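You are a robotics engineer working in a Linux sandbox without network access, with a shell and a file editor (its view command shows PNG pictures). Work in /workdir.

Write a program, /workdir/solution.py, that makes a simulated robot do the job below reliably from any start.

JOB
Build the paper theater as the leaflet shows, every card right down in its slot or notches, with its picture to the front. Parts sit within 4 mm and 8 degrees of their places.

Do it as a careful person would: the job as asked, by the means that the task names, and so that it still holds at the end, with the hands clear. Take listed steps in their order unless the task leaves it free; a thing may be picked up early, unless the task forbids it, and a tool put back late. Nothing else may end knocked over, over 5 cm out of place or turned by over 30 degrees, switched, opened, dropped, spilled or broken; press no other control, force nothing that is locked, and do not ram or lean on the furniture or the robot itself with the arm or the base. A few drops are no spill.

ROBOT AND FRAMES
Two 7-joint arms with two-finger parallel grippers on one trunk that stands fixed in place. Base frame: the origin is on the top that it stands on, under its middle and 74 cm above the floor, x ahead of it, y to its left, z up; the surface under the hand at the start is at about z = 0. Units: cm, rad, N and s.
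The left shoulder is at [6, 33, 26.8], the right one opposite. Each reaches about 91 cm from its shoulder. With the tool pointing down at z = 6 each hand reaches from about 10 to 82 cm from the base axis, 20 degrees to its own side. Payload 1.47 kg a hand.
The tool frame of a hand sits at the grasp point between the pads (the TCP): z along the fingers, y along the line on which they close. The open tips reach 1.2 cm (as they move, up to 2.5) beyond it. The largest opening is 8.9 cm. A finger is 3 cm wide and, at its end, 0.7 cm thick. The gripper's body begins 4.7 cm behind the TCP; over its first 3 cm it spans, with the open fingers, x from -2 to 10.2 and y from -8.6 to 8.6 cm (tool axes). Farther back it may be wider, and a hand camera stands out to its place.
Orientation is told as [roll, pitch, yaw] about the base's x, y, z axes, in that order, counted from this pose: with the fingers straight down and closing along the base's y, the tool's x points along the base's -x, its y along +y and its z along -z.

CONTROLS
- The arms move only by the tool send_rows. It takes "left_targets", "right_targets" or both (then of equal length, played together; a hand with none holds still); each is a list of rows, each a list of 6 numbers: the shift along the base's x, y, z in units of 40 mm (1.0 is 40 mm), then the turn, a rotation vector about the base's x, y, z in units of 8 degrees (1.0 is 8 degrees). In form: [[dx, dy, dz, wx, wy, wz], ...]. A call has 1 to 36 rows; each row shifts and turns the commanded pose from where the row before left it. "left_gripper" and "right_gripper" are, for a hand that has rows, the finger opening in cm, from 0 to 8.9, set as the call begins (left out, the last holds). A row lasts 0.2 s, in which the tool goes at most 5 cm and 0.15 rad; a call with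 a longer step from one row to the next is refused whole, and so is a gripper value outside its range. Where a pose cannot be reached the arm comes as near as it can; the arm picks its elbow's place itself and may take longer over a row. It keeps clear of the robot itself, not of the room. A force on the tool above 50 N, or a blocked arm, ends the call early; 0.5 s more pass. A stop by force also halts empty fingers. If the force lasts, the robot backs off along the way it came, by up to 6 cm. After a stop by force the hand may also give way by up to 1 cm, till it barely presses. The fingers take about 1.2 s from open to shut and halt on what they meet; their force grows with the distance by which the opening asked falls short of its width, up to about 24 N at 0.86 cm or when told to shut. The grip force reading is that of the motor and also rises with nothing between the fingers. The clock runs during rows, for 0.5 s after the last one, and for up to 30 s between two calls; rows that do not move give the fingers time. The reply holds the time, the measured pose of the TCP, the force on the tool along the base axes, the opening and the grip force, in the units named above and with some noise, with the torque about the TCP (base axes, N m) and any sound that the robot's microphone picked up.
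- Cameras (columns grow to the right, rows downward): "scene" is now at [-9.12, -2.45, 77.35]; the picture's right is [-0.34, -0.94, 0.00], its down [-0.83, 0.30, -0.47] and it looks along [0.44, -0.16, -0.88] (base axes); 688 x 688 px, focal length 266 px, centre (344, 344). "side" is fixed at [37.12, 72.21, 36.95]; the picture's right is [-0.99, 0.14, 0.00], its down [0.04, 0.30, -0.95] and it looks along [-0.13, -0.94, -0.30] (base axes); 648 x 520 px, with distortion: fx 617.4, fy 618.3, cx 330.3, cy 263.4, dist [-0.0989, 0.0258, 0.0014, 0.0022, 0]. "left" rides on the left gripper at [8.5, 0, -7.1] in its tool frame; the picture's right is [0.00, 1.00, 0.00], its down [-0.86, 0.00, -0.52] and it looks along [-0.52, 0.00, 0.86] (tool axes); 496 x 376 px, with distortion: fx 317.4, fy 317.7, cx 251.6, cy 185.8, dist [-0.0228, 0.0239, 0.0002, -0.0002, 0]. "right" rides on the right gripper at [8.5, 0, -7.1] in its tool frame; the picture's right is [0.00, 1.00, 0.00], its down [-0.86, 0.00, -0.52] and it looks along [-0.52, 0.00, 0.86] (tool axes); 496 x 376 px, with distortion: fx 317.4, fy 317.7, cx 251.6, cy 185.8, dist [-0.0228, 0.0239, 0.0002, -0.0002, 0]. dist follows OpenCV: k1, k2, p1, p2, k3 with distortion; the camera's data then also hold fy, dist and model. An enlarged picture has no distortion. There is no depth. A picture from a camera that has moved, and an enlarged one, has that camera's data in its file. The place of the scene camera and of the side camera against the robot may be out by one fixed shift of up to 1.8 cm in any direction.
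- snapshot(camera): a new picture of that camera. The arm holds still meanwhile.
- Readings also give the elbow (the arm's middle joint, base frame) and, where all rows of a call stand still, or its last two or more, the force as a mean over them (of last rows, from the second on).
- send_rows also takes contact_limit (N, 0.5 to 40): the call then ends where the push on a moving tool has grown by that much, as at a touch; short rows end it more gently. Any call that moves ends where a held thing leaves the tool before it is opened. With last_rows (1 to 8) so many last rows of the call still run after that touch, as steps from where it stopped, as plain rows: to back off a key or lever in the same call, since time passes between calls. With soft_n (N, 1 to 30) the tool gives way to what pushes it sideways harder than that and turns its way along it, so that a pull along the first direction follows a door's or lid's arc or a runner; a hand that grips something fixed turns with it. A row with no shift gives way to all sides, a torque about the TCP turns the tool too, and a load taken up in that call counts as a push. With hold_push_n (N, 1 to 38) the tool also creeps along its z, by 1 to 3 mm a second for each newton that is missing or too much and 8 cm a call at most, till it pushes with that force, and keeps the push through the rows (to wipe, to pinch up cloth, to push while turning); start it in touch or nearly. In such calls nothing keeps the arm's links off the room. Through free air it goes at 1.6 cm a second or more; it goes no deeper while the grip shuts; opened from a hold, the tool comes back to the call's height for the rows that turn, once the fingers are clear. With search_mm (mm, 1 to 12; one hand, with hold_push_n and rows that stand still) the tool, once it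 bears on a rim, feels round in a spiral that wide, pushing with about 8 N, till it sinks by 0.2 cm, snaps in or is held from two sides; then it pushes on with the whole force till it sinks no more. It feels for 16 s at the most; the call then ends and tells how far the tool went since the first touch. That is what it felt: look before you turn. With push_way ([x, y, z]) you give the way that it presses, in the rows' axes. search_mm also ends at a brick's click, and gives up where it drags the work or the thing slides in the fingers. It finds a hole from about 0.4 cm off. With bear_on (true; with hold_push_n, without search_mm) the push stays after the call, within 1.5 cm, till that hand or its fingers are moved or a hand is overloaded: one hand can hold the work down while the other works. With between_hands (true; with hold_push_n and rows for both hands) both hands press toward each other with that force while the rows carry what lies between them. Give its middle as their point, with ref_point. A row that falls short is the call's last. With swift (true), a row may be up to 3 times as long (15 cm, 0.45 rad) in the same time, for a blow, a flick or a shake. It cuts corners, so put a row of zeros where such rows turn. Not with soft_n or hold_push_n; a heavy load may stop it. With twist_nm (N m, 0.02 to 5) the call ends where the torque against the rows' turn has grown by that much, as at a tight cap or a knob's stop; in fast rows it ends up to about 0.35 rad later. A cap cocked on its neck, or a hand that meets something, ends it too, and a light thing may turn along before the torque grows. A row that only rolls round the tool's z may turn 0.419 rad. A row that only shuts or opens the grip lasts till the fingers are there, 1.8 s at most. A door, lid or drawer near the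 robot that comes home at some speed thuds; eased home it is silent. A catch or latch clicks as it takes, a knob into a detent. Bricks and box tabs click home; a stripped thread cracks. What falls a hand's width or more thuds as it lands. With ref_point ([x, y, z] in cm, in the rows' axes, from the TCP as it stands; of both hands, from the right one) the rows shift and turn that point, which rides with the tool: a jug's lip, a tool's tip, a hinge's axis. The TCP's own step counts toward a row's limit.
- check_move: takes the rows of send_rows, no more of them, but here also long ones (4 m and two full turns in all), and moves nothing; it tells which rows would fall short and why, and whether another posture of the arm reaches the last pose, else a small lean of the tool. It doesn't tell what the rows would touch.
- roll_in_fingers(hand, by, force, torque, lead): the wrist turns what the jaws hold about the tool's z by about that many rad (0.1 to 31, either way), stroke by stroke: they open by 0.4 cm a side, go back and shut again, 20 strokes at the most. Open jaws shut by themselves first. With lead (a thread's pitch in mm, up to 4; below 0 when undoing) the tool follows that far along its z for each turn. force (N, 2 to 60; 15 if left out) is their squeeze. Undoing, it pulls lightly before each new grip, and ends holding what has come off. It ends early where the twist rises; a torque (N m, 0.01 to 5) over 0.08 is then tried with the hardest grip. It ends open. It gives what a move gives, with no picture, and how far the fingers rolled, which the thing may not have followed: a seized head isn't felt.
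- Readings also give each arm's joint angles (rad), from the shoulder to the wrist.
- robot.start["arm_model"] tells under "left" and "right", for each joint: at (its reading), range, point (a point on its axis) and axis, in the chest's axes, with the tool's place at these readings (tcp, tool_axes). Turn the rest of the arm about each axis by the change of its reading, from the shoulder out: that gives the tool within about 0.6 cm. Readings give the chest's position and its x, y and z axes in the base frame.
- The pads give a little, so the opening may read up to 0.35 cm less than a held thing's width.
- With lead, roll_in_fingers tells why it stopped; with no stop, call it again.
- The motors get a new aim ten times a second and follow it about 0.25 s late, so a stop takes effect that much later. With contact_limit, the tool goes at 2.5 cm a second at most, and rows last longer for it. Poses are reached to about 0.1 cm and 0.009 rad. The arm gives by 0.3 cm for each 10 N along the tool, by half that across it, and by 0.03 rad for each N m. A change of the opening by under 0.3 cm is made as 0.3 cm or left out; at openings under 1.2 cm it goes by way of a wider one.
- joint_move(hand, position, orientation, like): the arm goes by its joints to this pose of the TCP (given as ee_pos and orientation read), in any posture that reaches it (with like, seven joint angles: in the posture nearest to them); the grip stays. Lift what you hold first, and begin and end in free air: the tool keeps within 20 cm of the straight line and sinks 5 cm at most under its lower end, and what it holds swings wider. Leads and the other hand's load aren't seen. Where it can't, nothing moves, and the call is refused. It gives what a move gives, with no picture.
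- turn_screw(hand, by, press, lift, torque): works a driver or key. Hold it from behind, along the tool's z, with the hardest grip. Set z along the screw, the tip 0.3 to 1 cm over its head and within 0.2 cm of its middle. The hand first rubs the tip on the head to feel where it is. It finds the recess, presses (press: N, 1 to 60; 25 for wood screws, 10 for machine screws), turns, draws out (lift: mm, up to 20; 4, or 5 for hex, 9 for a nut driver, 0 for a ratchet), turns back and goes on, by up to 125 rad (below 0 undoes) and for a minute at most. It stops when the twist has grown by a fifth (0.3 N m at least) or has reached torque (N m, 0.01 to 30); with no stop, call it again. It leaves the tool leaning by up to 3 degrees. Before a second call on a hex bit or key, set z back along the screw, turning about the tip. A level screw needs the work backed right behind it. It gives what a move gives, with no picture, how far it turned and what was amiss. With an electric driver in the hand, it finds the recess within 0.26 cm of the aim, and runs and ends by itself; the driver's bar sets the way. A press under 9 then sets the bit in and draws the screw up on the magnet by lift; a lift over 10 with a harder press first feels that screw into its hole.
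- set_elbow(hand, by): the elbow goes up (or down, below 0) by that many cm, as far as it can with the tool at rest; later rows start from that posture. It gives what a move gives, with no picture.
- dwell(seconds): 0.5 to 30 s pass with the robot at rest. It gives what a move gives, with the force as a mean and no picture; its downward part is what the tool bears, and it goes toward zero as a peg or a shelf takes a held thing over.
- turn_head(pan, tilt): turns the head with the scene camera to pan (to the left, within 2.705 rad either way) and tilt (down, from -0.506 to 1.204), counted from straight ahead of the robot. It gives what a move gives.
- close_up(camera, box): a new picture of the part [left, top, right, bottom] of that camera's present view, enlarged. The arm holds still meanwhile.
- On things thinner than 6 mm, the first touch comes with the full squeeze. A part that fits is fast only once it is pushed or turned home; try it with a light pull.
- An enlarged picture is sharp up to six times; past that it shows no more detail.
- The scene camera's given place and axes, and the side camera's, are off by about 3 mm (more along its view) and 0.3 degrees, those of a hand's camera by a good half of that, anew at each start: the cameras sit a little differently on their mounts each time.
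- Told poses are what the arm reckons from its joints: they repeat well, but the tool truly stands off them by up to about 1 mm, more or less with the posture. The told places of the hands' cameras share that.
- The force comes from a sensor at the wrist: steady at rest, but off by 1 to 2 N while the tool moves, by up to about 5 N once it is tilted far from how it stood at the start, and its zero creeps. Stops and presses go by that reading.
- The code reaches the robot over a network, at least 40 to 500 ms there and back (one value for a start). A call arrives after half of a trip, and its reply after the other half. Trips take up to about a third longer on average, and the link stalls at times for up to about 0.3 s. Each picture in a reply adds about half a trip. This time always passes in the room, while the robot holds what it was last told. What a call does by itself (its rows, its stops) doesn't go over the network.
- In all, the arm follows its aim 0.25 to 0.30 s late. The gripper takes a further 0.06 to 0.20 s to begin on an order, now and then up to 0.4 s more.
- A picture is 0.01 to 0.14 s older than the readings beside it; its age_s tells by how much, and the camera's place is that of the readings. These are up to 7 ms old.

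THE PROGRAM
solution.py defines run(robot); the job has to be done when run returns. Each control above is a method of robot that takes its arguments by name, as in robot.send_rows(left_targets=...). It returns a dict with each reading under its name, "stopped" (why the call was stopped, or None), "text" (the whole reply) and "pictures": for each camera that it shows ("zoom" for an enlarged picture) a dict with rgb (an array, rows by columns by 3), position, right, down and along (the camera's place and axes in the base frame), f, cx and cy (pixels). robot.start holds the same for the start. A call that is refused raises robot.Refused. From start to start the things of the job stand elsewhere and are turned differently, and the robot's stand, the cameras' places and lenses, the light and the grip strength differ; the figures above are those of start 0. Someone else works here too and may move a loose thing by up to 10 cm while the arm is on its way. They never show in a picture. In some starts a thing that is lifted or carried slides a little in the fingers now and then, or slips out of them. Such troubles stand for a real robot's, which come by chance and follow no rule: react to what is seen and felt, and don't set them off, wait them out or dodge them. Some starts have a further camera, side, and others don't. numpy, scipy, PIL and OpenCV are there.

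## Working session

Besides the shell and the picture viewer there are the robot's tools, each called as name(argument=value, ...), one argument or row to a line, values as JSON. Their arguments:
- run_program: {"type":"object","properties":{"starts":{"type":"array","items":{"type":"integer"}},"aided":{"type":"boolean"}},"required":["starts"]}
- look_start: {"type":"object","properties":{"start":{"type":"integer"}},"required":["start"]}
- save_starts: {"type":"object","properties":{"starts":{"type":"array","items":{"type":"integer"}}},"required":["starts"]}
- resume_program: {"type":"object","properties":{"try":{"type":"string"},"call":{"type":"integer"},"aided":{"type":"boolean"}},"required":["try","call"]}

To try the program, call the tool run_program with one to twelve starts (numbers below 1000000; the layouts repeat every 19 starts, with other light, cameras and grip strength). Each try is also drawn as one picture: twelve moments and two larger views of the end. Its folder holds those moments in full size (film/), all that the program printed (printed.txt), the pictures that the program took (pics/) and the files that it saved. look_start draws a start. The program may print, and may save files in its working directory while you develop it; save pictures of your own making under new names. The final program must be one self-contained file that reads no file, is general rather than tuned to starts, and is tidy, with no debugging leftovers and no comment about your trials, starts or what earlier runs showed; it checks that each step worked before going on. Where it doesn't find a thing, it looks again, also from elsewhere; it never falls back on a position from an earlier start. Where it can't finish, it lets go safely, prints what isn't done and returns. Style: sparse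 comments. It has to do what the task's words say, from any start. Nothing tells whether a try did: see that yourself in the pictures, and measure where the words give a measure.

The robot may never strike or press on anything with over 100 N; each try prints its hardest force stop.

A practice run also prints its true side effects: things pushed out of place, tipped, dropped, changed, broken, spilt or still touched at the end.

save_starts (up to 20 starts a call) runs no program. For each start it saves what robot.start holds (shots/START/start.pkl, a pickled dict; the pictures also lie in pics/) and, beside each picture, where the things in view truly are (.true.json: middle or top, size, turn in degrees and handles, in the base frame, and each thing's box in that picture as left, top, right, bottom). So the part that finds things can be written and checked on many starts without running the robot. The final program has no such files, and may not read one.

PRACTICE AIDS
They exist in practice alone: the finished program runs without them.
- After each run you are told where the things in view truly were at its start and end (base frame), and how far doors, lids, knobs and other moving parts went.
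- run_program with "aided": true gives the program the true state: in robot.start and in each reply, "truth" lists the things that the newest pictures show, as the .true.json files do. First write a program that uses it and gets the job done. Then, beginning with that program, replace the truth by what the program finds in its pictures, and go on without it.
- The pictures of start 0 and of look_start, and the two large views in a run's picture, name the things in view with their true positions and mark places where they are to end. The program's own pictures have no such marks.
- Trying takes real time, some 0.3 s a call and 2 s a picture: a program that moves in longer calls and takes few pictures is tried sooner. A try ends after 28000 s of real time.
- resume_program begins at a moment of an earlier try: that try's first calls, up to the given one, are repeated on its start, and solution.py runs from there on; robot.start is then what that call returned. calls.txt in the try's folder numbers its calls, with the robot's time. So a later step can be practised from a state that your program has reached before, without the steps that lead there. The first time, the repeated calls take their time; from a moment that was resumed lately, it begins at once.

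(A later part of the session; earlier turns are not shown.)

```bash
cd /workdir && sed -n 420,710p src/e_job.py; cat runs/070_start135/printed.txt; sed -n 315,400p runs/070_start135/calls.txt | cut -c1-120; ls runs/070_start135/pics | tr '\n' ' '
```

```text
    def slant(self, berth):
        """How a card leans as it enters: a long foot goes in by one corner, and the slot guides the rest."""
        if not berth.is_slot or self.card.half_foot < 5:
            return np.eye(4)
        corner = math.copysign(self.card.half_foot, apply(inverse(self.hold), (1, 0, 0))[0])
        return shift(corner) @ turn(y=0.4 / corner) @ shift(-corner)

    def push(self, path, limit, goal, enough):
        """Pushes the card along a path, again after a stop while that gains ground; gives its height above a goal."""
        above = np.inf
        while True:
            through = self.rig.line(self.hand, [self.tool_for(pose) for pose in path], 0.12, limit)
            self.check_grip()
            before, above, path = above, self.height_above(goal), path[-1:]
            if through or not enough < above < before - 0.05:
                return above

    def feed_in(self, berth, goal, early):
        """Pushes the card to a goal; where it lands on a rim, lifts it and tries a little aside."""
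        slant, rim = self.slant(berth), berth.depth - early
        inward, entry = (0.1 if early else 0.35) * np.sign(slant[2, 0]), max(rim - 0.55, 0.1)
        felt_rim = rim
        for aside in SLOT_TRIES if berth.is_slot else NOTCH_TRIES:
            aim = goal @ shift(*aside)
            path = [aim @ shift(inward, 0, rim + 0.6) @ slant, aim @ shift(z=0 if early else -0.3)]
            if any(aside):
                self.descend(self.hand, shift(z=0.2) @ self.tool_for(path[0]), 0.3)
            if inward:
                corner = self.push([path[0], aim @ shift(inward, 0, entry) @ slant], 3.5, goal @ slant, entry + 0.15)
                path[:1] = aim @ shift(z=entry) @ slant, aim @ shift(z=max(rim - 0.9, 0))
            if not inward or corner < rim - 0.2:
                above = self.push(path, 8, goal, 0.15 if early else 0.25)
                if above < min(0.7, felt_rim - 0.25):
                    return above
                felt_rim = np.clip(above, felt_rim, rim + 0.12)
            above = self.height_above(goal)
            self.rig.rise(self.hand, max(rim + 1.1 + slant[2, 3] - above, 0.5), 0.5)
            if above > rim + slant[2, 3] + 0.45:
                raise Trouble("the card has slid in the fingers")
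        raise Trouble("the card does not go in")

    def place(self, landing):
        hand, card, berth, release = self.hand, self.card, landing.berth, landing.release
        self.go(hand, landing.station)
        self.rig.pause(hand)
        self.check_grip()
        self.look(hand, berth.board)
        early = release[2, 3]
        self.descend(hand, self.tool_for(berth.pose @ release @ shift(z=berth.depth - early + 1.2) @ self.slant(berth)))
        self.look(hand, berth.board)
        above = early + self.feed_in(berth, berth.pose @ release, early)
        self.rig.fingers(hand, RELEASE_OPENING)
        pushed_squarely = abs(inverse(self.hold)[0, 3]) < 5
        card.berth, card.home, self.card = berth, berth in card.seats and abs(above) < 0.25 and pushed_squarely, None
        self.rig.rise(hand, 3, 0.6)
        self.clear_upward(hand)

    def press_home(self, card):
        """Presses on a card's top with shut fingertips, and feels whether it is right down."""
        hand, tool, station = self.planner.press_plan(card, {hand: self.rig.joints(hand) for hand in HANDS})
        self.rig.fingers(hand, 0)
        self.go(hand, station)
        self.look(hand, card.berth.board)
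        self.tried.presses += 1
        touching, tip = card.berth.pose @ tool, apply(tool, (0, 0, TIP))
        cocked, card.stance = card.berth.pose[:3, :3] @ (apply(card.stance, tip) - tip), np.eye(4)
        self.rig.line(hand, [shift(*cocked[:2], card.berth.depth + 0.6) @ touching], 0.5, 5, rest=1)
        if norm(cocked[:2]) > 0.1:
            # Friction would lock a cocked card, unless the fingertips go along with its top.
            self.rig.line(hand, [shift(*cocked) @ shift(z=0.1) @ touching, touching], 0.12, 6)
        for force in (4, 10):
            self.rig.line(hand, [shift(z=-0.6) @ touching], 0.12, force)
            above = self.rig.tool(hand)[2, 3] - touching[2, 3]
            if above < 0.2:
                break
        self.rig.rise(hand, 2, 0.6)
        self.clear_upward(hand)
        if abs(above) > SEATED:
            self.note_place(card, card.berth.pose)
            card.berth = None
            raise Trouble("the card is not right down in its place")
        card.home = True

    def lay_down(self):
        """Lays the held card flat on the table."""
        hand, terrain = self.hand, Terrain(self.boards, self.standing(), [self.overview])
        station = laying_station(self.planner, terrain, self.card, hand, self.hold)
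        self.go(hand, station)
        self.rig.line(hand, [station.low], 0.5, 4)
        self.check_grip()
        self.rig.fingers(hand, 3)
        self.card = None
        self.rig.line(hand, [self.rig.aim[hand] @ shift(z=-7)], 1)
        self.clear_upward(hand)

    def put_down(self, card):
        """Sets the held card in its seat; if it does not go in as it is held, in a holder, or else on the table."""
        seats = card.seats if self.tried.misses < 2 else []
        rests = card.rests if self.tried.misses < 4 else []
        landing = self.planner.landing(card, self.hand, self.hold, seats, rests)
        if landing.berth is not self.plan.landing.berth:
            self.tried.plans.append(self.plan)
        if landing.berth:
            self.place(landing)
        else:
            self.lay_down()

    def berth_at(self, card, pose):
        """The seat or the holder's slot in which a card stands upright at this pose, if any."""
        for seat in card.seats:
            if card.mismatch(pose, seat.pose) < (1.2 if self.tried.presses < 2 else 0.35) and self.tried.presses < 4:
                return seat
        origin = self.tried.origin
        for holder in self.holders:
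            local = inverse(holder.pose) @ pose
            for _, v, _ in holder.slots:
                places = [shift(local[0, 3], v, 0.5) @ turn(z=yaw) for yaw in (0, np.pi)]
                for place in sorted(places, key=lambda place: place[0, 0] * -origin.local[0, 0]):
                    if card.mismatch(local, place) < 0.4 + 0.04 * card.height:
                        return Berth(holder, place, origin.depth)
        return None

    def seize(self, card, grasp, way_out):
        """Moves the open fingers over the edge of a fallen card, and lifts it."""
        self.plan = plan = grasp.plan
        hand = plan.hand
        self.tried.tools.append((hand, grasp.tool))
        self.rig.fingers(hand, grasp.opening)
        self.go(hand, plan.pick)
        self.descend(hand, plan.pick.low)
        if not self.rig.line(hand, [grasp.tool], 0.3, 4):
            self.rig.aim[hand] = self.rig.tool(hand)
            self.rig.line(hand, [self.rig.aim[hand] @ shift(z=-0.12)])
        short = (inverse(self.rig.tool(hand)) @ grasp.tool)[2, 3]
        if not self.shut_on(card, hand, shift(z=short) @ plan.hold, grasp.opening):
            self.rig.line(hand, [plan.pick.low], 0.5)
            raise Trouble("the fingers did not close on the fallen card")
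        self.lift(way_out)

    def drag(self, slide):
        """Slides a lying card along with the fingertips; gives the motion that they made."""
        hand, first = slide.hand, slide.tools[0]
        self.tried.tools.append((hand, first))
        self.rig.fingers(hand, 0)
        self.go(hand, slide.station)
        self.descend(hand, shift(z=2) @ first)
        if not self.rig.line(hand, [shift(z=-1.5) @ first], 0.1, 6):
            self.rig.wipe(hand, slide.tools, slide.bears_down)
        motion = self.rig.tool(hand) @ inverse(first)
        self.rig.rise(hand, 2, 0.5)
        self.clear_upward(hand)
        return motion

    def recover(self, card):
        """Finds a lost card, and takes it up or gets it to where it can be taken."""
        pose, sightings = self.locate(card, self.tried)
        self.tried.poses.append(pose)
        self.trail = []
        self.note_place(card, pose)
        card.berth = self.berth_at(card, pose)
        if card.berth:
            card.facing_known &= card.berth in card.seats or are_close(card.berth.pose, self.tried.origin.pose, 3, 0.1)
            return
        card.facing_known = False
        terrain = Terrain(self.boards, self.standing(), [self.overview, *sightings], apply(pose, card.fine))
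        salvage = Salvage(self.planner, card, pose, terrain, self.tried.tools)
        grasp = salvage.grasp()
        is_easy = grasp.plan and grasp.plan.landing.berth and grasp.cost - grasp.plan.landing.cost < 11
        slide = None if is_easy else salvage.slide()
        if slide:
            self.note_place(card, self.drag(slide) @ pose)
        elif grasp.plan:
            self.seize(card, grasp, salvage.way_out(grasp.tool))
        else:
            self.tried.dead_ends += 1
            raise (Trouble if self.tried.dead_ends < 6 else GivenUp)(f"no hand gets at the fallen {card.name}")

    def advance(self, card):
        """Takes a card a stage nearer home from wherever it has got to; tells whether it is there."""
        if self.card is None and card.berth is None:
            self.recover(card)
        elif self.card is None and card.berth in card.seats:
            self.press_home(card)
        else:
            try:
                if self.card is None:
                    self.pick(card)
                if self.tried.misses < 5:
                    self.show()
                self.put_down(card)
            except Moved:
                raise
            except Trouble as trouble:
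                self.tried.misses += 1
                if isinstance(trouble, OutOfReach):
                    self.tried.plans.append(self.plan)
                raise
        return card.home

    def persist(self, step, *arguments):
        """Repeats a step until it tells that it is through."""
        last, moved, vain_searches = "it took too many attempts", None, 0
        for _ in range(ATTEMPTS):
            try:
                for board in self.boards:
                    board.vouched_for = False
                if moved:
                    self.find_again(moved)
                    moved = None
                if step(*arguments):
                    return
            except Moved as trouble:
                moved = trouble.board
            except Trouble as trouble:
                last = str(trouble)
                vain_searches += isinstance(trouble, NotFound)
                if vain_searches > 4:
                    break
        raise GivenUp(last)

    def prepare(self):
        self.park(*HANDS)
        self.rig.face_the_table()
        self.find(*self.boards)
        for hand in HANDS:
            self.persist(self.calibrate, hand)
        self.persist(self.survey)

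    def take_down(self, card):
        """Takes a card back from the theater to its holder."""
        seats, card.seats, card.home = card.seats, card.rests, False
        try:
            self.bring_home(card)
        finally:
            card.seats, card.home = seats, False

    def bring_home(self, card):
        self.tried = Record(card)
        self.persist(self.advance, card)

    def put_right(self, card):
        """Presses home a card that has been jolted in its seat; if that does not help, it counts as fallen."""
        is_stuck = card.jolts > 2
        for other in self.cards[:self.cards.index(card):-1]:
            if other.home and not other.berth.is_slot and (is_stuck or not list(self.planner.press_tools(card))):
                self.take_down(other)
        self.trail = []
        self.note_place(card, card.berth.pose)
        seat, card.berth = card.berth, None if is_stuck else card.berth
        try:
            self.bring_home(card)
        except GivenUp:
            if self.card is not None:
                raise
            card.berth, card.jolts = seat, MOST_JOLTS + 1

    def inspect(self):
        with contextlib.suppress(Trouble):
            for card, stance in self.astray():
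                card.home, card.stance, card.jolts = False, stance, card.jolts + 1

    def build(self):
        self.prepare()
        while left := [card for card in self.cards if not card.home and card.jolts <= MOST_JOLTS]:
            card = left[0]
            is_jolted = card.berth in card.seats
            (self.put_right if is_jolted else self.bring_home)(card)
            if is_jolted or self.tried.poses or card.name in INSPECTED_AFTER:
                self.inspect()
        if not all(card.home for card in self.cards):
            raise GivenUp("a card has left its place and could not be put back")

    def withdraw(self):
        """Lays down any card that is still held, and takes the hands away."""
        if self.card is not None:
            with contextlib.suppress(Trouble):
                self.lay_down()
        for hand in HANDS:
            with contextlib.suppress(Trouble):
                self.park(hand)


def run(robot):
    builder = Builder(robot)
    try:
        builder.build()
    except (Trouble, GivenUp) as trouble:
        missing = ", ".join(card.name for card in builder.cards if not card.home)
        print(f"Not finished, because {trouble}. Not in place: {missing}.")
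    builder.withdraw()
Not finished, because no hand gets at the fallen stage arch. Not in place: stage arch, left rail, right rail, moon hanger, cloud hanger.
315 705.9 s send_rows
316 706.0 s snapshot
317 709.1 s send_rows
318 711.4 s joint_move
319 713.6 s joint_move
320 716.7 s joint_move
321 716.8 s snapshot
322 723.6 s send_rows
323 723.8 s snapshot
324 726.8 s send_rows
325 728.7 s send_rows
326 730.5 s send_rows
327 731.9 s send_rows
328 734.7 s joint_move
329 734.9 s close_up
330 735.8 s close_up
331 739.0 s send_rows
332 743.1 s joint_move
333 744.0 s send_rows
334 744.1 s snapshot
335 748.8 s joint_move
336 749.7 s send_rows
337 749.9 s snapshot
338 763.5 s joint_move
339 763.7 s close_up
340 764.6 s close_up
341 766.6 s send_rows
342 770.6 s joint_move
343 771.5 s send_rows
344 771.7 s snapshot
345 787.1 s joint_move
346 787.3 s close_up
347 788.4 s close_up
348 790.5 s send_rows
349 794.6 s joint_move
350 795.5 s send_rows
351 795.6 s snapshot
352 811.4 s joint_move
353 811.5 s close_up
354 812.5 s close_up
355 814.6 s send_rows
356 818.7 s joint_move
357 819.7 s send_rows
358 819.8 s snapshot
359 835.3 s joint_move
360 835.4 s close_up
361 836.4 s close_up
362 838.6 s send_rows
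363 842.6 s joint_move
364 843.5 s send_rows
365 843.7 s snapshot
366 858.5 s joint_move
367 858.7 s close_up
368 859.6 s close_up
369 861.6 s send_rows
370 865.6 s joint_move
371 866.5 s send_rows
372 866.7 s snapshot
373 872.6 s send_rows
374 878.0 s joint_move
375 879.0 s send_rows
376 879.1 s snapshot
377 882.0 s joint_move
378 883.7 s joint_move
379 885.4 s joint_move
380 886.3 s send_rows
381 886.5 s snapshot
382 898.3 s joint_move
383 898.5 s close_up
384 900.5 s send_rows
385 903.8 s joint_move
386 906.2 s joint_move
387 907.1 s send_rows
388 907.3 s snapshot
389 911.6 s joint_move
390 912.5 s send_rows
391 912.6 s snapshot
392 918.6 s send_rows
393 921.5 s joint_move
394 923.3 s joint_move
395 925.1 s joint_move
396 926.0 s send_rows
397 926.2 s snapshot
398 930.2 s joint_move
399 931.9 s joint_move
400 933.4 s joint_move
000_left.json 000_left.png 000_right.json 000_right.png 000_scene.json 000_scene.png 000_side.json 000_side.png 005_scene.json 005_scene.png 006_zoom.json 006_zoom.png 007_zoom.json 007_zoom.png 009_zoom.json 009_zoom.png 015_right.json 015_right.png 024_left.json 024_left.png 028_left.json 028_left.png 035_right.json 035_right.png 041_right.json 041_right.png 044_zoom.json 044_zoom.png 050_left.json 050_left.png 054_left.json 054_left.png 057_left.json 057_left.png 061_left.json 061_left.png 065_zoom.json 065_zoom.png 066_zoom.json 066_zoom.png 072_right.json 072_right.png 075_right.json 075_right.png 079_right.json 079_right.png 082_right.json 082_right.png 086_zoom.json 086_zoom.png 087_zoom.json 087_zoom.png 088_zoom.json 088_zoom.png 089_zoom.json 089_zoom.png 093_right.json 093_right.png 096_right.json 096_right.png 104_zoom.json 104_zoom.png 107_right.json 107_right.png 110_right.json 110_right.png 133_zoom.json 133_zoom.png 138_right.json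 138_right.png 141_right.json 141_right.png 150_right.json 150_right.png 161_left.json 161_left.png 163_left.json 163_left.png 173_zoom.json 173_zoom.png 176_left.json 176_left.png 179_left.json 179_left.png 188_left.json 188_left.png 198_right.json 198_right.png 201_right.json 201_right.png 208_zoom.json 208_zoom.png 211_right.json 211_right.png 214_right.json 214_right.png 221_right.json 221_right.png 231_left.json 231_left.png 234_left.json 234_left.png 241_zoom.json 241_zoom.png 244_left.json 244_left.png 247_left.json 247_left.png 254_left.json 254_left.png 264_right.json 264_right.png 266_right.json 266_right.png 274_zoom.json 274_zoom.png 277_right.json 277_right.png 279_right.json 279_right.png 289_left.json 289_left.png 291_left.json 291_left.png 298_zoom.json 298_zoom.png 302_left.json 302_left.png 304_left.json 304_left.png 311_left.json 311_left.png 314_left.json 314_left.png 321_zoom.json 321_zoom.png 324_left.json 324_left.png 326_left.json 326_left.png 336_left.json 336_left.png 343_zoom.json 343_zoom.png 349_right.json 349_right.png 352_right.json 352_right.png 355_right.json 355_right.png 359_right.json 359_right.png 362_right.json 362_right.png 368_left.json 368_left.png 370_left.json 370_left.png 376_zoom.json 376_zoom.png 377_zoom.json 377_zoom.png 381_left.json 381_left.png 384_left.json 384_left.png 387_zoom.json 387_zoom.png 388_zoom.json 388_zoom.png 392_left.json 392_left.png 394_zoom.json 394_zoom.png 395_zoom.json 395_zoom.png 399_left.json 399_left.png 402_zoom.json 402_zoom.png 403_zoom.json 403_zoom.png 407_left.json 407_left.png 409_zoom.json 409_zoom.png 410_zoom.json 410_zoom.png 414_left.json 414_left.png 417_zoom.json 417_zoom.png 418_zoom.json 418_zoom.png 422_left.json 422_left.png 426_left.json 426_left.png 431_left.json 431_left.png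 433_zoom.json 433_zoom.png 439_right.json 439_right.png 442_right.json 442_right.png 448_right.json 448_right.png 453_right.json 453_right.png 457_right.json 457_right.png 461_right.json 461_right.png 464_right.json 464_right.png 468_right.json 468_right.png 471_right.json 471_right.png 474_right.json 474_right.png 
```

save_starts(
  starts=[135],
)

```text
shots/135: start.pkl, pics/000_scene.true.json, pics/000_right.true.json, pics/000_left.true.json, pics/000_side.true.json
```

```bash
cd /workdir && cat src/b_arm.py; ls dev
```

```text
# ---------------------------------------------------------------- the arms

TOOL_DOWN = np.diag([-1.0, 1, -1, 1])
TIP = 2.45
ON_TIPTOE = TOOL_DOWN @ shift(z=-TIP)

# Spheres (link, x, y, z, radius) round the right arm stretched upward, from its shoulder.
LINK_SPHERES = np.array([
    (0, 0, 0, -23, 5.5), (0, 0, 0, -17, 4.8), (0, 0, 0, -11, 4.8), (1, 0, 0, -5, 4.8), (1, 0, 0, 0, 5.3),
    (2, 0, 7, 0, 4.8), (2, 0, 7, 5.5, 4.6), (2, 0, 6.5, 11, 4.6), (2, 0, 0, 12, 4.8), (2, 0, 0, 17, 4.6),
    (3, 0, 0, 22, 4.8), (3, 2, 2, 26, 5), (3, 5.2, 2, 29.3, 5.2),
    (4, 5.2, -6.5, 29.3, 4.8), (4, -2.5, -6, 36.5, 4.8), (4, -2.5, 0, 37, 4.8), (4, -2.5, 0, 42.5, 4.6),
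    (4, -2.5, 0, 48, 4.4), (5, -2.5, -1, 53, 4.2), (5, -2.5, -4, 58.5, 3.8), (5, -2.5, -3.5, 63.5, 4.2),
    (6, -2.5, 2, 63.5, 4.2), (6, -6.5, 1, 63.5, 4.2), (6, -10.1, 0, 62, 4.2), (6, -10.1, 0, 68, 4.2)])
HAND_SPHERES = np.array([
    (0, 0, -16, 4.3), (0, 2, -12, 3.6), (0, -2, -12, 3.6), (0, 2.6, -7, 3.1), (0, -2.6, -7, 3.1),
    (0, 4.5, -4.2, 1.6), (0, -4.5, -4.2, 1.6), (0, 0, -2.5, 2.7), (0, 0, 0.8, 2),
    (9.3, 0, -8.2, 2.2), (6, 0, -10.8, 1.5), (-4.4, 0, -10, 2.5)])
MAST_SPHERES = np.array([(0, 0, 3.5, 5.5), (0, 0, 10.5, 3.5), (4, 0, 10.5, 2.4), (6, 1.2, 10.5, 1.5),
                         (6, -1.2, 10.5, 1.5), (-12, 0, 78, 9)]
                        + [(3.2 - 0.29 * z, 0, z, 2.8) for z in range(15, 72, 4)])


def other_hand(hand):
    return HANDS[1 - HANDS.index(hand)]


def hand_boxes(opening):
    """Boxes (x, x, y, y, z, z) round the gripper, in the tool frame."""
    gap = opening / 2
    sided = [(1.55, 0, 0.72, -1.6, TIP), (0.8, 0.7, 1.4, -1.9, 1.55), (1.4, 0.3, 1.7, -2.2, -1.6),
             (0.9, 1.2, 2.3, -2.8, -2.1), (1.4, 0.3, 2.0, -4.7, -2.2), (0.9, 1.8, 3.0, -4.2, -2.8),
             (0.65, 2.8, 5.25, -6, -3.45)]
    boxes = [(-x, x, *sorted((side * (gap + inner), side * (gap + outer))), back, front)
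             for x, inner, outer, back, front in sided for side in (-1, 1)]
    return np.array(boxes + [(-2.2, 2.2, -5.1, 5.1, -5.7, -4.7), (-2.7, 2.7, -5.1, 5.1, -10, -5.7),
                             (-3.7, 3.7, -4.9, 4.9, -19, -10),
                             (-5.8, -3, -2, 2, -11.9, -8.2), (7.6, 11, -1.3, 1.3, -9.9, -6.5),
                             (3, 9, -0.6, 0.6, -12.8, -9)])


def knuckles(opening):
    return np.array([(0, side * (opening / 2 + 5.25), -4.7) for side in (-1, 1)])


def box_distance(boxes, points):
    """The least distance from any of the points to any of the boxes; below 0 inside."""
    out = np.maximum(boxes[:, 0::2] - points[:, None], points[:, None] - boxes[:, 1::2])
    return (norm(np.maximum(out, 0)) + np.minimum(out.max(-1), 0)).min(initial=99.0)


def sphere_gap(a, b):
    """For each posture, the least gap between two sets of spheres (x, y, z, radius)."""
    p, q = a[..., :3], b[..., :3]
    distance = np.sqrt(np.abs((p * p).sum(-1)[..., None] + (q * q).sum(-1)[..., None, :] - 2 * p @ q.swapaxes(-1, -2)))
    return (distance - a[..., :, None, 3] - b[..., None, :, 3]).min((-1, -2))


class Kinematics:
    """One arm's joints, for many postures at a time."""

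    def __init__(self, name, start):
        model = start["arm_model"][name]
        chest = shift(*start["chest position"])
        chest[:3, :3] = np.array(start["chest axes"]).T
        self.side = 1 if name == "left" else -1
        self.low, self.high = np.array(model["range"]).T
        points, axes, undo = [], [], chest
        for point, axis, angle in zip(np.array(model["point"]), np.array(model["axis"]), model["at"]):
            axis = axis / norm(axis)
            points.append(apply(undo, point))
            axes.append(undo[:3, :3] @ axis)
            undo = undo @ shift(*point) @ turn(*(-angle * axis)) @ shift(*-point)
        self.points, self.axes = np.array(points), np.array(axes)
        self.skews = np.cross(np.eye(3), self.axes[:, None])
        tool = shift(*model["tcp"]) @ turn(*rotvec(np.array(model["tool_axes"]).T))
        self.tool = undo @ tool
        self.links = np.r_[LINK_SPHERES[:, 0].astype(int), [7] * len(HAND_SPHERES)]
        self.centres = np.vstack([self.points[0] + LINK_SPHERES[:, 1:4] * (1, -self.side, 1),
                                  apply(self.tool, HAND_SPHERES[:, :3])])
        self.radii = np.r_[LINK_SPHERES[:, 4], HAND_SPHERES[:, 3]]

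    def frames(self, q):
        sin, cos = np.sin(q)[..., None, None], np.cos(q)[..., None, None]
        steps = np.tile(np.eye(4), (len(q), 7, 1, 1))
        steps[..., :3, :3] += sin * self.skews + (1 - cos) * (self.skews @ self.skews)
        steps[..., :3, 3] = self.points - (steps[..., :3, :3] @ self.points[..., None])[..., 0]
        frames = [np.tile(np.eye(4), (len(q), 1, 1))]
        for joint in range(7):
            frames.append(frames[-1] @ steps[:, joint])
        return np.stack(frames, 1)

    def tool_poses(self, q):
        return self.frames(q)[:, 7] @ self.tool

    def spheres(self, q):
        frames = self.frames(q)[:, self.links]
        centres = (frames[..., :3, :3] @ self.centres[..., None])[..., 0] + frames[..., :3, 3]
        return np.concatenate([centres, np.broadcast_to(self.radii[:, None], (*centres.shape[:2], 1))], -1)

    def solve(self, q, pose, rounds, free=False):
        """Least-motion postures for a tool pose, which of them reach it, and how nimble they are."""
        for _ in range(rounds + 1):
            frames = self.frames(q)
            tool = frames[:, 7] @ self.tool
            error = np.hstack([(pose[:3, 3] - tool[:, :3, 3]) / 30,
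                               rotvec(pose[:3, :3] @ tool[:, :3, :3].transpose(0, 2, 1))])
            axes = (frames[:, :7, :3, :3] @ self.axes[..., None])[..., 0]
            points = (frames[:, :7, :3, :3] @ self.points[..., None])[..., 0] + frames[:, :7, :3, 3]
            jacobian = np.concatenate([np.cross(axes, tool[:, None, :3, 3] - points) / 30, axes], -1)
            square = jacobian.transpose(0, 2, 1) @ jacobian
            step = (jacobian @ np.linalg.solve(square + 1e-3 * np.eye(6), error[..., None]))[..., 0]
            q = q + step * np.minimum(1, 0.6 / (np.abs(step).max(1, keepdims=True) + 1e-9))
            if free:
                q[:, 0::2] = wrap(q[:, 0::2])
            q = np.clip(q, self.low + 0.02, self.high - 0.02)
        return q, norm(error) < 0.003, np.sqrt(np.abs(np.linalg.eigvalsh(square)[:, 0]))

    def seeds(self, pose):
        reach = pose[:3, 3] - 25 * pose[:3, 2] - self.points[0]
        bearing = -self.side * math.atan2(reach[1], reach[0])
        usual = [(wrap(bearing + swing), lean, -swing, 2.2, twist, 1.2)
                 for swing in np.linspace(-1.6, 1.6, 9) for lean, twist in ((-0.6, -0.3 * swing), (0.3, 0))]
        return np.array([(*seed, roll) for seed in usual for roll in (-1.5, 1.5)])

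    def joint_room(self, q):
        return np.minimum(q - self.low, self.high - q).min(-1)


def short_of(value, wanted):
    return np.maximum(wanted - value, 0)


Station = namedtuple("Station", "cost low posture")
Landing = namedtuple("Landing", "cost berth release station")
Plan = namedtuple("Plan", "cost hand hold pick landing")
CRUISE = 19.5
WALL = 62
TOO_COSTLY = 40
DETOUR = 9
DEEPEST_TOUCH = -0.25
PARKED = np.array([-1.25, -0.55, 0, 1.95, 0, 1.74, 0])
RELEASE_OPENING = 0.8
WIDE_OPEN = 8.8


def by_cost(option):
    return option.cost


def pick_opening(card):
    """Wide enough for a card that leans in its holder."""
    return 0.95 + 0.07 * card.height


def holding(grip, flip):
    """The card's pose in the frame of a tool that has this grip."""
    return inverse(shift(grip.u, 0, grip.z) @ turn(y=grip.lean) @ turn(z=flip) @ ON_TIPTOE)


class Planner:
    """Chooses hands, grips and postures that keep clear of the robot and of what stands about."""

    def __init__(self, start, base, cards):
        self.arms = {hand: Kinematics(hand, start) for hand in HANDS}
        self.base, self.cards = base, cards
        self.random = np.random.default_rng(0)
        self.fixed = {other_hand(hand): np.vstack([MAST_SPHERES, arm.spheres(PARKED[None])[0] + (0, 0, 0, 2.2)])
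                      for hand, arm in self.arms.items()}

    def leaflet_gap(self, spheres):
        """The leaflet leans back from somewhere behind the base."""
        base = self.base
        foot = 43.0
        if base.pose is not None:
            foot = max(foot, base.pose[0, 3] + np.abs(base.pose[0, :2]) @ base.half_size + 1)
        x, z, radius = spheres[..., 0], spheres[..., 2], spheres[..., 3]
        return (np.maximum(0.81 * (foot - x) + 0.59 * z, z - 27) - radius).min(-1)

    def gaps(self, hand, q, carried=None, terrain=None):
        """The gaps of the arm and its load to the robot itself, to the room and to the table."""
        arm = self.arms[hand]
        spheres, links = arm.spheres(q), arm.links
        if carried is not None:
            tools = arm.tool_poses(q)
            load = carried @ tools[:, :3, :3].transpose(0, 2, 1) + tools[:, None, :3, 3]
            spheres = np.concatenate([spheres, np.pad(load, ((0, 0), (0, 0), (0, 1)))], 1)
            links = np.r_[links, [7] * len(carried)]
        body = np.minimum.reduce([sphere_gap(spheres[:, links >= 5], spheres[:, links <= 2]) - 1.3,
                                  sphere_gap(spheres[:, links == 7], spheres[:, (links == 3) | (links == 4)]),
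                                  sphere_gap(spheres[:, links >= 2], self.fixed[hand])])
        bottoms, wrist = spheres[..., 2] - spheres[..., 3], (links >= 3) & (links <= 6)
        if terrain:
            room = (bottoms - terrain.around(spheres))[:, wrist].min(1)
        else:
            room = np.minimum(self.leaflet_gap(spheres), bottoms[:, wrist].min(1) - 15)
        return body, np.minimum(room, (WALL - spheres[..., 0] - spheres[..., 3]).min(1)), bottoms[:, links == 7].min(1)

    def lacks(self, hand, paths, carried):
        """How much the three gaps fall short along paths of postures."""
        q = np.linspace(paths[:, :-1], paths[:, 1:], 12, axis=2)
        gaps = np.transpose(self.gaps(hand, q.reshape(-1, 7), carried))
        return short_of(gaps, (2, 1, 18)).reshape(len(paths), -1, 3)

    def detour(self, hand, straight, carried, allowed):
        """Bends a path by random changes of its inner postures, till it is clear."""
        arm, paths = self.arms[hand], straight[None]
        for spread in [0.5, 0.25, 0.1] + [1.2, 1.2, 0.6, 0.3, 0.15, 0.1] * 8:
            tries = paths[self.random.integers(len(paths), size=60)] if spread < 1 else np.tile(straight, (120, 1, 1))
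            changes = self.random.normal(size=(len(tries), 2, 7)) + 1.5 * self.random.normal(size=(len(tries), 1, 7))
            changes *= self.random.random((len(tries), 1, 7)) < 0.5
            tries[:, 1:3] += spread * changes * (0.3, 0.5, 0.5, 0.5, 0.6, 0.6, 1.2)
            paths = np.vstack([paths, np.clip(tries, arm.low + 0.03, arm.high - 0.03)])
            lack = self.lacks(hand, paths, carried)
            costs = 4 * lack.sum(2).mean(1) + 2 * lack.max(1).sum(1) + norm(np.diff(paths, axis=1)).sum(1)
            order = np.argsort(costs + 3 * (lack > allowed).any((1, 2)))
            paths = paths[order[:8]]
            if spread == 0.1 and (lack[order[0]] <= allowed).all():
                break
        return paths[0]

    def route(self, hand, start, goal, carried):
        """Postures through which the arm swings to a goal, clear of the robot and above all that stands about."""
        path = np.linspace(start, goal, 4)
        lack = self.lacks(hand, path[None], carried)[0]
        allowed = np.maximum(lack[0], lack[-1]) + 0.5
        is_clear = (lack < np.minimum(allowed, (2, 9, 9))).all()
        path = path[[0, -1]] if is_clear else self.detour(hand, path, carried, allowed)
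        for a, b in zip(path, path[1:]):
            first, middle, last = self.arms[hand].tool_poses(np.linspace(a, b, 3))[:, :3, 3]
            yield from np.linspace(a, b, 2 + int(math.sqrt(norm(middle - (first + last) / 2) / 16)))[1:]

    def station(self, hand, low, rise=0.0, terrain=None, onward=(), carried=None):
        """The best posture from which the tool goes straight down to a pose, and on through others."""
        arm = self.arms[hand]
        lowest, reached, _ = arm.solve(arm.seeds(low), low, 18, free=True)
        cost = np.zeros(reached.sum())
        for poses in (onward, [shift(z=height) @ low for height in np.linspace(0, rise, 1 + math.ceil(rise / 5))]):
            q = lowest[reached]
            for pose in poses:
                if not (cost < 99).any():
                    return Station(99, low, None)
                q, there, nimble = arm.solve(q, pose, 3)
                body, room, _ = self.gaps(hand, q, carried, terrain)
                cost = np.maximum(cost, 99 * (~there | (body < 0) | (np.abs(q[:, 4]) > 2))
                                  + 0.6 * short_of(body, 4) ** 2 + 0.6 * short_of(room, 2) ** 2
                                  + 150 * short_of(arm.joint_room(q), 0.25) ** 2 + 200 * short_of(nimble, 0.2) ** 2
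                                  + 0.15 * (q[:, 2] ** 2 + q[:, 4] ** 2))
        return Station(cost.min(), low, q[cost.argmin()])

    def best_station(self, hand, poses):
        station = min((self.station(hand, pose) for pose in poses), key=by_cost)
        if station.cost > TOO_COSTLY:
            raise OutOfReach(f"the {hand} hand does not reach a place to look from")
        return station

    def show_stations(self, hand, load):
        """Stations in front of the boards at which either face of a held card is turned to the head camera."""
        side, extra_length = self.arms[hand].side, short_of(11.5, load[:, 2].max())
        place = shift(15, 9 * side, 29) @ turn(z=deg(20) * side) @ turn(y=deg(30)) @ shift(z=extra_length)
        stations = [self.station(hand, place @ turn(z=yaw) @ TOOL_DOWN) for yaw in (np.pi / 2, -np.pi / 2)]
        return [station for station in stations if station.cost < TOO_COSTLY]

    def view_station(self, hand, target, bearing, slant):
        """A station from which a hand's camera looks at a point, slanting down along about this bearing."""
        best = Station(8, None, None)
        for cost, swerve, share in ((0, 0, 1), (1, 25, 1), (1, -25, 1), (1.5, 0, 0), (3, 40, 0.67), (3, -40, 0.67)):
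            pointing = shift(*target) @ turn(z=bearing + deg(swerve)) @ turn(y=-share * slant) @ TOOL_DOWN
            pose = pointing @ shift(4.5, 0, -22.5)
            if cost < best.cost and pose[0, 3] > 6:
                pose = shift(z=short_of(pose[2, 3], CRUISE + 2)) @ pose
                station = self.station(hand, pose, carried=knuckles(WIDE_OPEN))
                best = min(best, station._replace(cost=station.cost + cost), key=by_cost)
        return best

    def card_gap(self, tool, opening, skip):
        """The gap of the gripper to the standing cards on its way down to a pose."""
        points = np.vstack([apply(card.berth.pose, card.points)
                            for card in self.cards if card.berth and card is not skip])
        points = points[norm(points[:, :2] - tool[:2, 3]) < 20]
        boxes = hand_boxes(opening)
        return min(box_distance(boxes, apply(inverse(shift(z=up) @ tool), points))
                   for up in (0, 1, 2.5, 5, 8)) - HALF_THICK

    def card_station(self, card, hand, hold, pose, opening, wanted_gap, limit=TOO_COSTLY):
        """The station above the tool's pose for a card's pose; hold is the card's pose in the tool frame."""
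        tool = pose @ inverse(hold)
        crowding = 20 * short_of(self.card_gap(tool, opening, card), wanted_gap) ** 2
        if crowding > limit:
            return Station(99, tool, None)
        station = self.station(hand, tool, max(CRUISE - pose[2, 3], 9))
        return station._replace(cost=station.cost + crowding)

    def landing(self, card, hand, hold, seats, rests, limit=TOO_COSTLY):
        """The best berth for a card held so: a seat, or else a rest in a holder, where it can be taken anew."""
        best = Landing(limit, None, None, None)
        choices = ([(0, seat, release) for seat in seats for release in card.releases]
                   + [(DETOUR, rest, np.eye(4)) for rest in rests])
        for cost, berth, release in choices:
            pose = berth.pose @ release
            lowest = min(apply(pose @ inverse(hold), corners(box))[:, 2].min() for box in hand_boxes(RELEASE_OPENING))
            gap = self.card_gap(pose @ inverse(hold), RELEASE_OPENING, card)
            if cost < best.cost and lowest > berth.board.top + 0.05 and gap > DEEPEST_TOUCH:
                station = self.card_station(card, hand, hold, pose, RELEASE_OPENING, 0.3, best.cost - cost)
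                best = min(best, Landing(cost + station.cost + release[2, 3], berth, release, station), key=by_cost)
        return best

    def press_tools(self, card):
        """Poses in a card's frame at which shut fingertips rest on its high spot, clear of the other cards."""
        spot = card.high_spot()
        u, z = card.fine[:, 0] - spot, card.fine[:, 2] + card.height - card.fine[:, 2].max()
        for lean in np.radians([0, 12, -12, 24, -24, 35, -35]):
            for yaw, half_width in ((0, 1.55), (90, 0.72), (180, 1.55), (270, 0.72)):
                height = (z + u * math.tan(lean))[np.abs(u) < half_width * math.cos(lean)].max()
                tool = shift(spot, 0, height) @ turn(y=lean) @ turn(z=deg(yaw)) @ ON_TIPTOE
                if self.card_gap(card.berth.pose @ tool, 0, card) > 0:
                    yield 3 * abs(lean), tool

    def press_plan(self, card, joints):
        """The hand, the tool's pose in the card's frame and the station for pressing a card down."""
        best = TOO_COSTLY, None
        for cost, tool in self.press_tools(card):
            for hand in HANDS if cost < best[0] else ():
                station = self.card_station(card, hand, inverse(tool), card.berth.pose @ card.stance, 0, 0.5)
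                if cost + station.cost < best[0]:
                    option = cost + station.cost + 0.3 * norm(station.posture - joints[hand]), hand, tool, station
                    best = min(best, option, key=lambda option: option[0])
        if best[1] is None:
            raise Trouble("no hand reaches the card's top")
        return best[1:]

    def plan(self, card, failed):
        """The best way to take a card from its holder; ways like those that have failed count as worse."""
        places = [card.berth.pose[:3, 3], self.base.pose[:3, 3]]
        rests = [rest for rest in card.rests[::2] if rest.board is not card.berth.board]
        options = []
        for hand in HANDS:
            far = sum(short_of(55, norm(place - self.arms[hand].points[0])) for place in places)
            for grip in card.grips:
                for flip in (0, np.pi):
                    hold = holding(grip, flip)
                    doubt = sum(2 + 6 * np.allclose(plan.hold, hold) for plan in failed if plan.hand == hand)
                    camera_above = hold[0, 2] > -0.1
                    if camera_above:
                        options.append((0.03 * far + grip.cost + doubt, hand, hold))
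        best = Plan(TOO_COSTLY, *[None] * 4)
        for cost, hand, hold in sorted(options, key=lambda option: option[0]):
            if cost + 0.3 >= best.cost:
                break
            pick = self.card_station(card, hand, hold, card.berth.pose, pick_opening(card), 0.5, best.cost - cost)
            cost += pick.cost
            if cost < best.cost:
                landing = self.landing(card, hand, hold, card.seats, rests, best.cost - cost)
                if landing.berth:
                    best = Plan(cost + landing.cost, hand, hold, pick, landing)
        if best.hand is None:
            raise Trouble("no hand reaches both the card and its place")
        return best
an.py
brief.sh
calls.py
cards.pkl
cards_rect.py
cards_rect2.py
chk.py
chk46.py
ds.py
ed.py
fake.py
feedstat.py
keep.py
kin0.py
kin1.py
layouts.py
lib0.py
mk.py
mont.py
p1.py
p2.py
p3.py
r_find.sh
ref.pkl
rl.py
seq.py
shove_data.py
shove_sim.py
shoves.pkl
sl.sh
slots.py
t_band.py
t_bias.py
t_cmd.py
t_cock.py
t_cock2.py
t_cock3.py
t_cock4.py
t_edge.py
t_face.py
t_fg.py
t_fin.py
t_find.py
t_fing.py
t_fing0.py
t_fing2.py
t_glob.py
t_hb.py
t_head.py
t_held.py
t_insp.py
t_insp2.py
t_jm.py
t_out.py
t_plan.py
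t_press.py
t_reach.py
t_reach2.py
t_ref.py
t_res.py
t_rim.py
t_route.py
t_salv.py
t_search.py
t_see.py
t_show.py
t_show2.py
t_verd.py
t_wedge.py
tr.sh
track.py
ul.py
unused.py
v_look.py
v_show.py
wrap.py
x_data.py
x_drop.py
x_fric.py
x_fric2.py
x_insp.py
x_jm.py
x_jm2.py
x_lift.py
x_pics.py
x_probe.py
x_shove.py
x_soft.py
x_step.py
x_top.py
```

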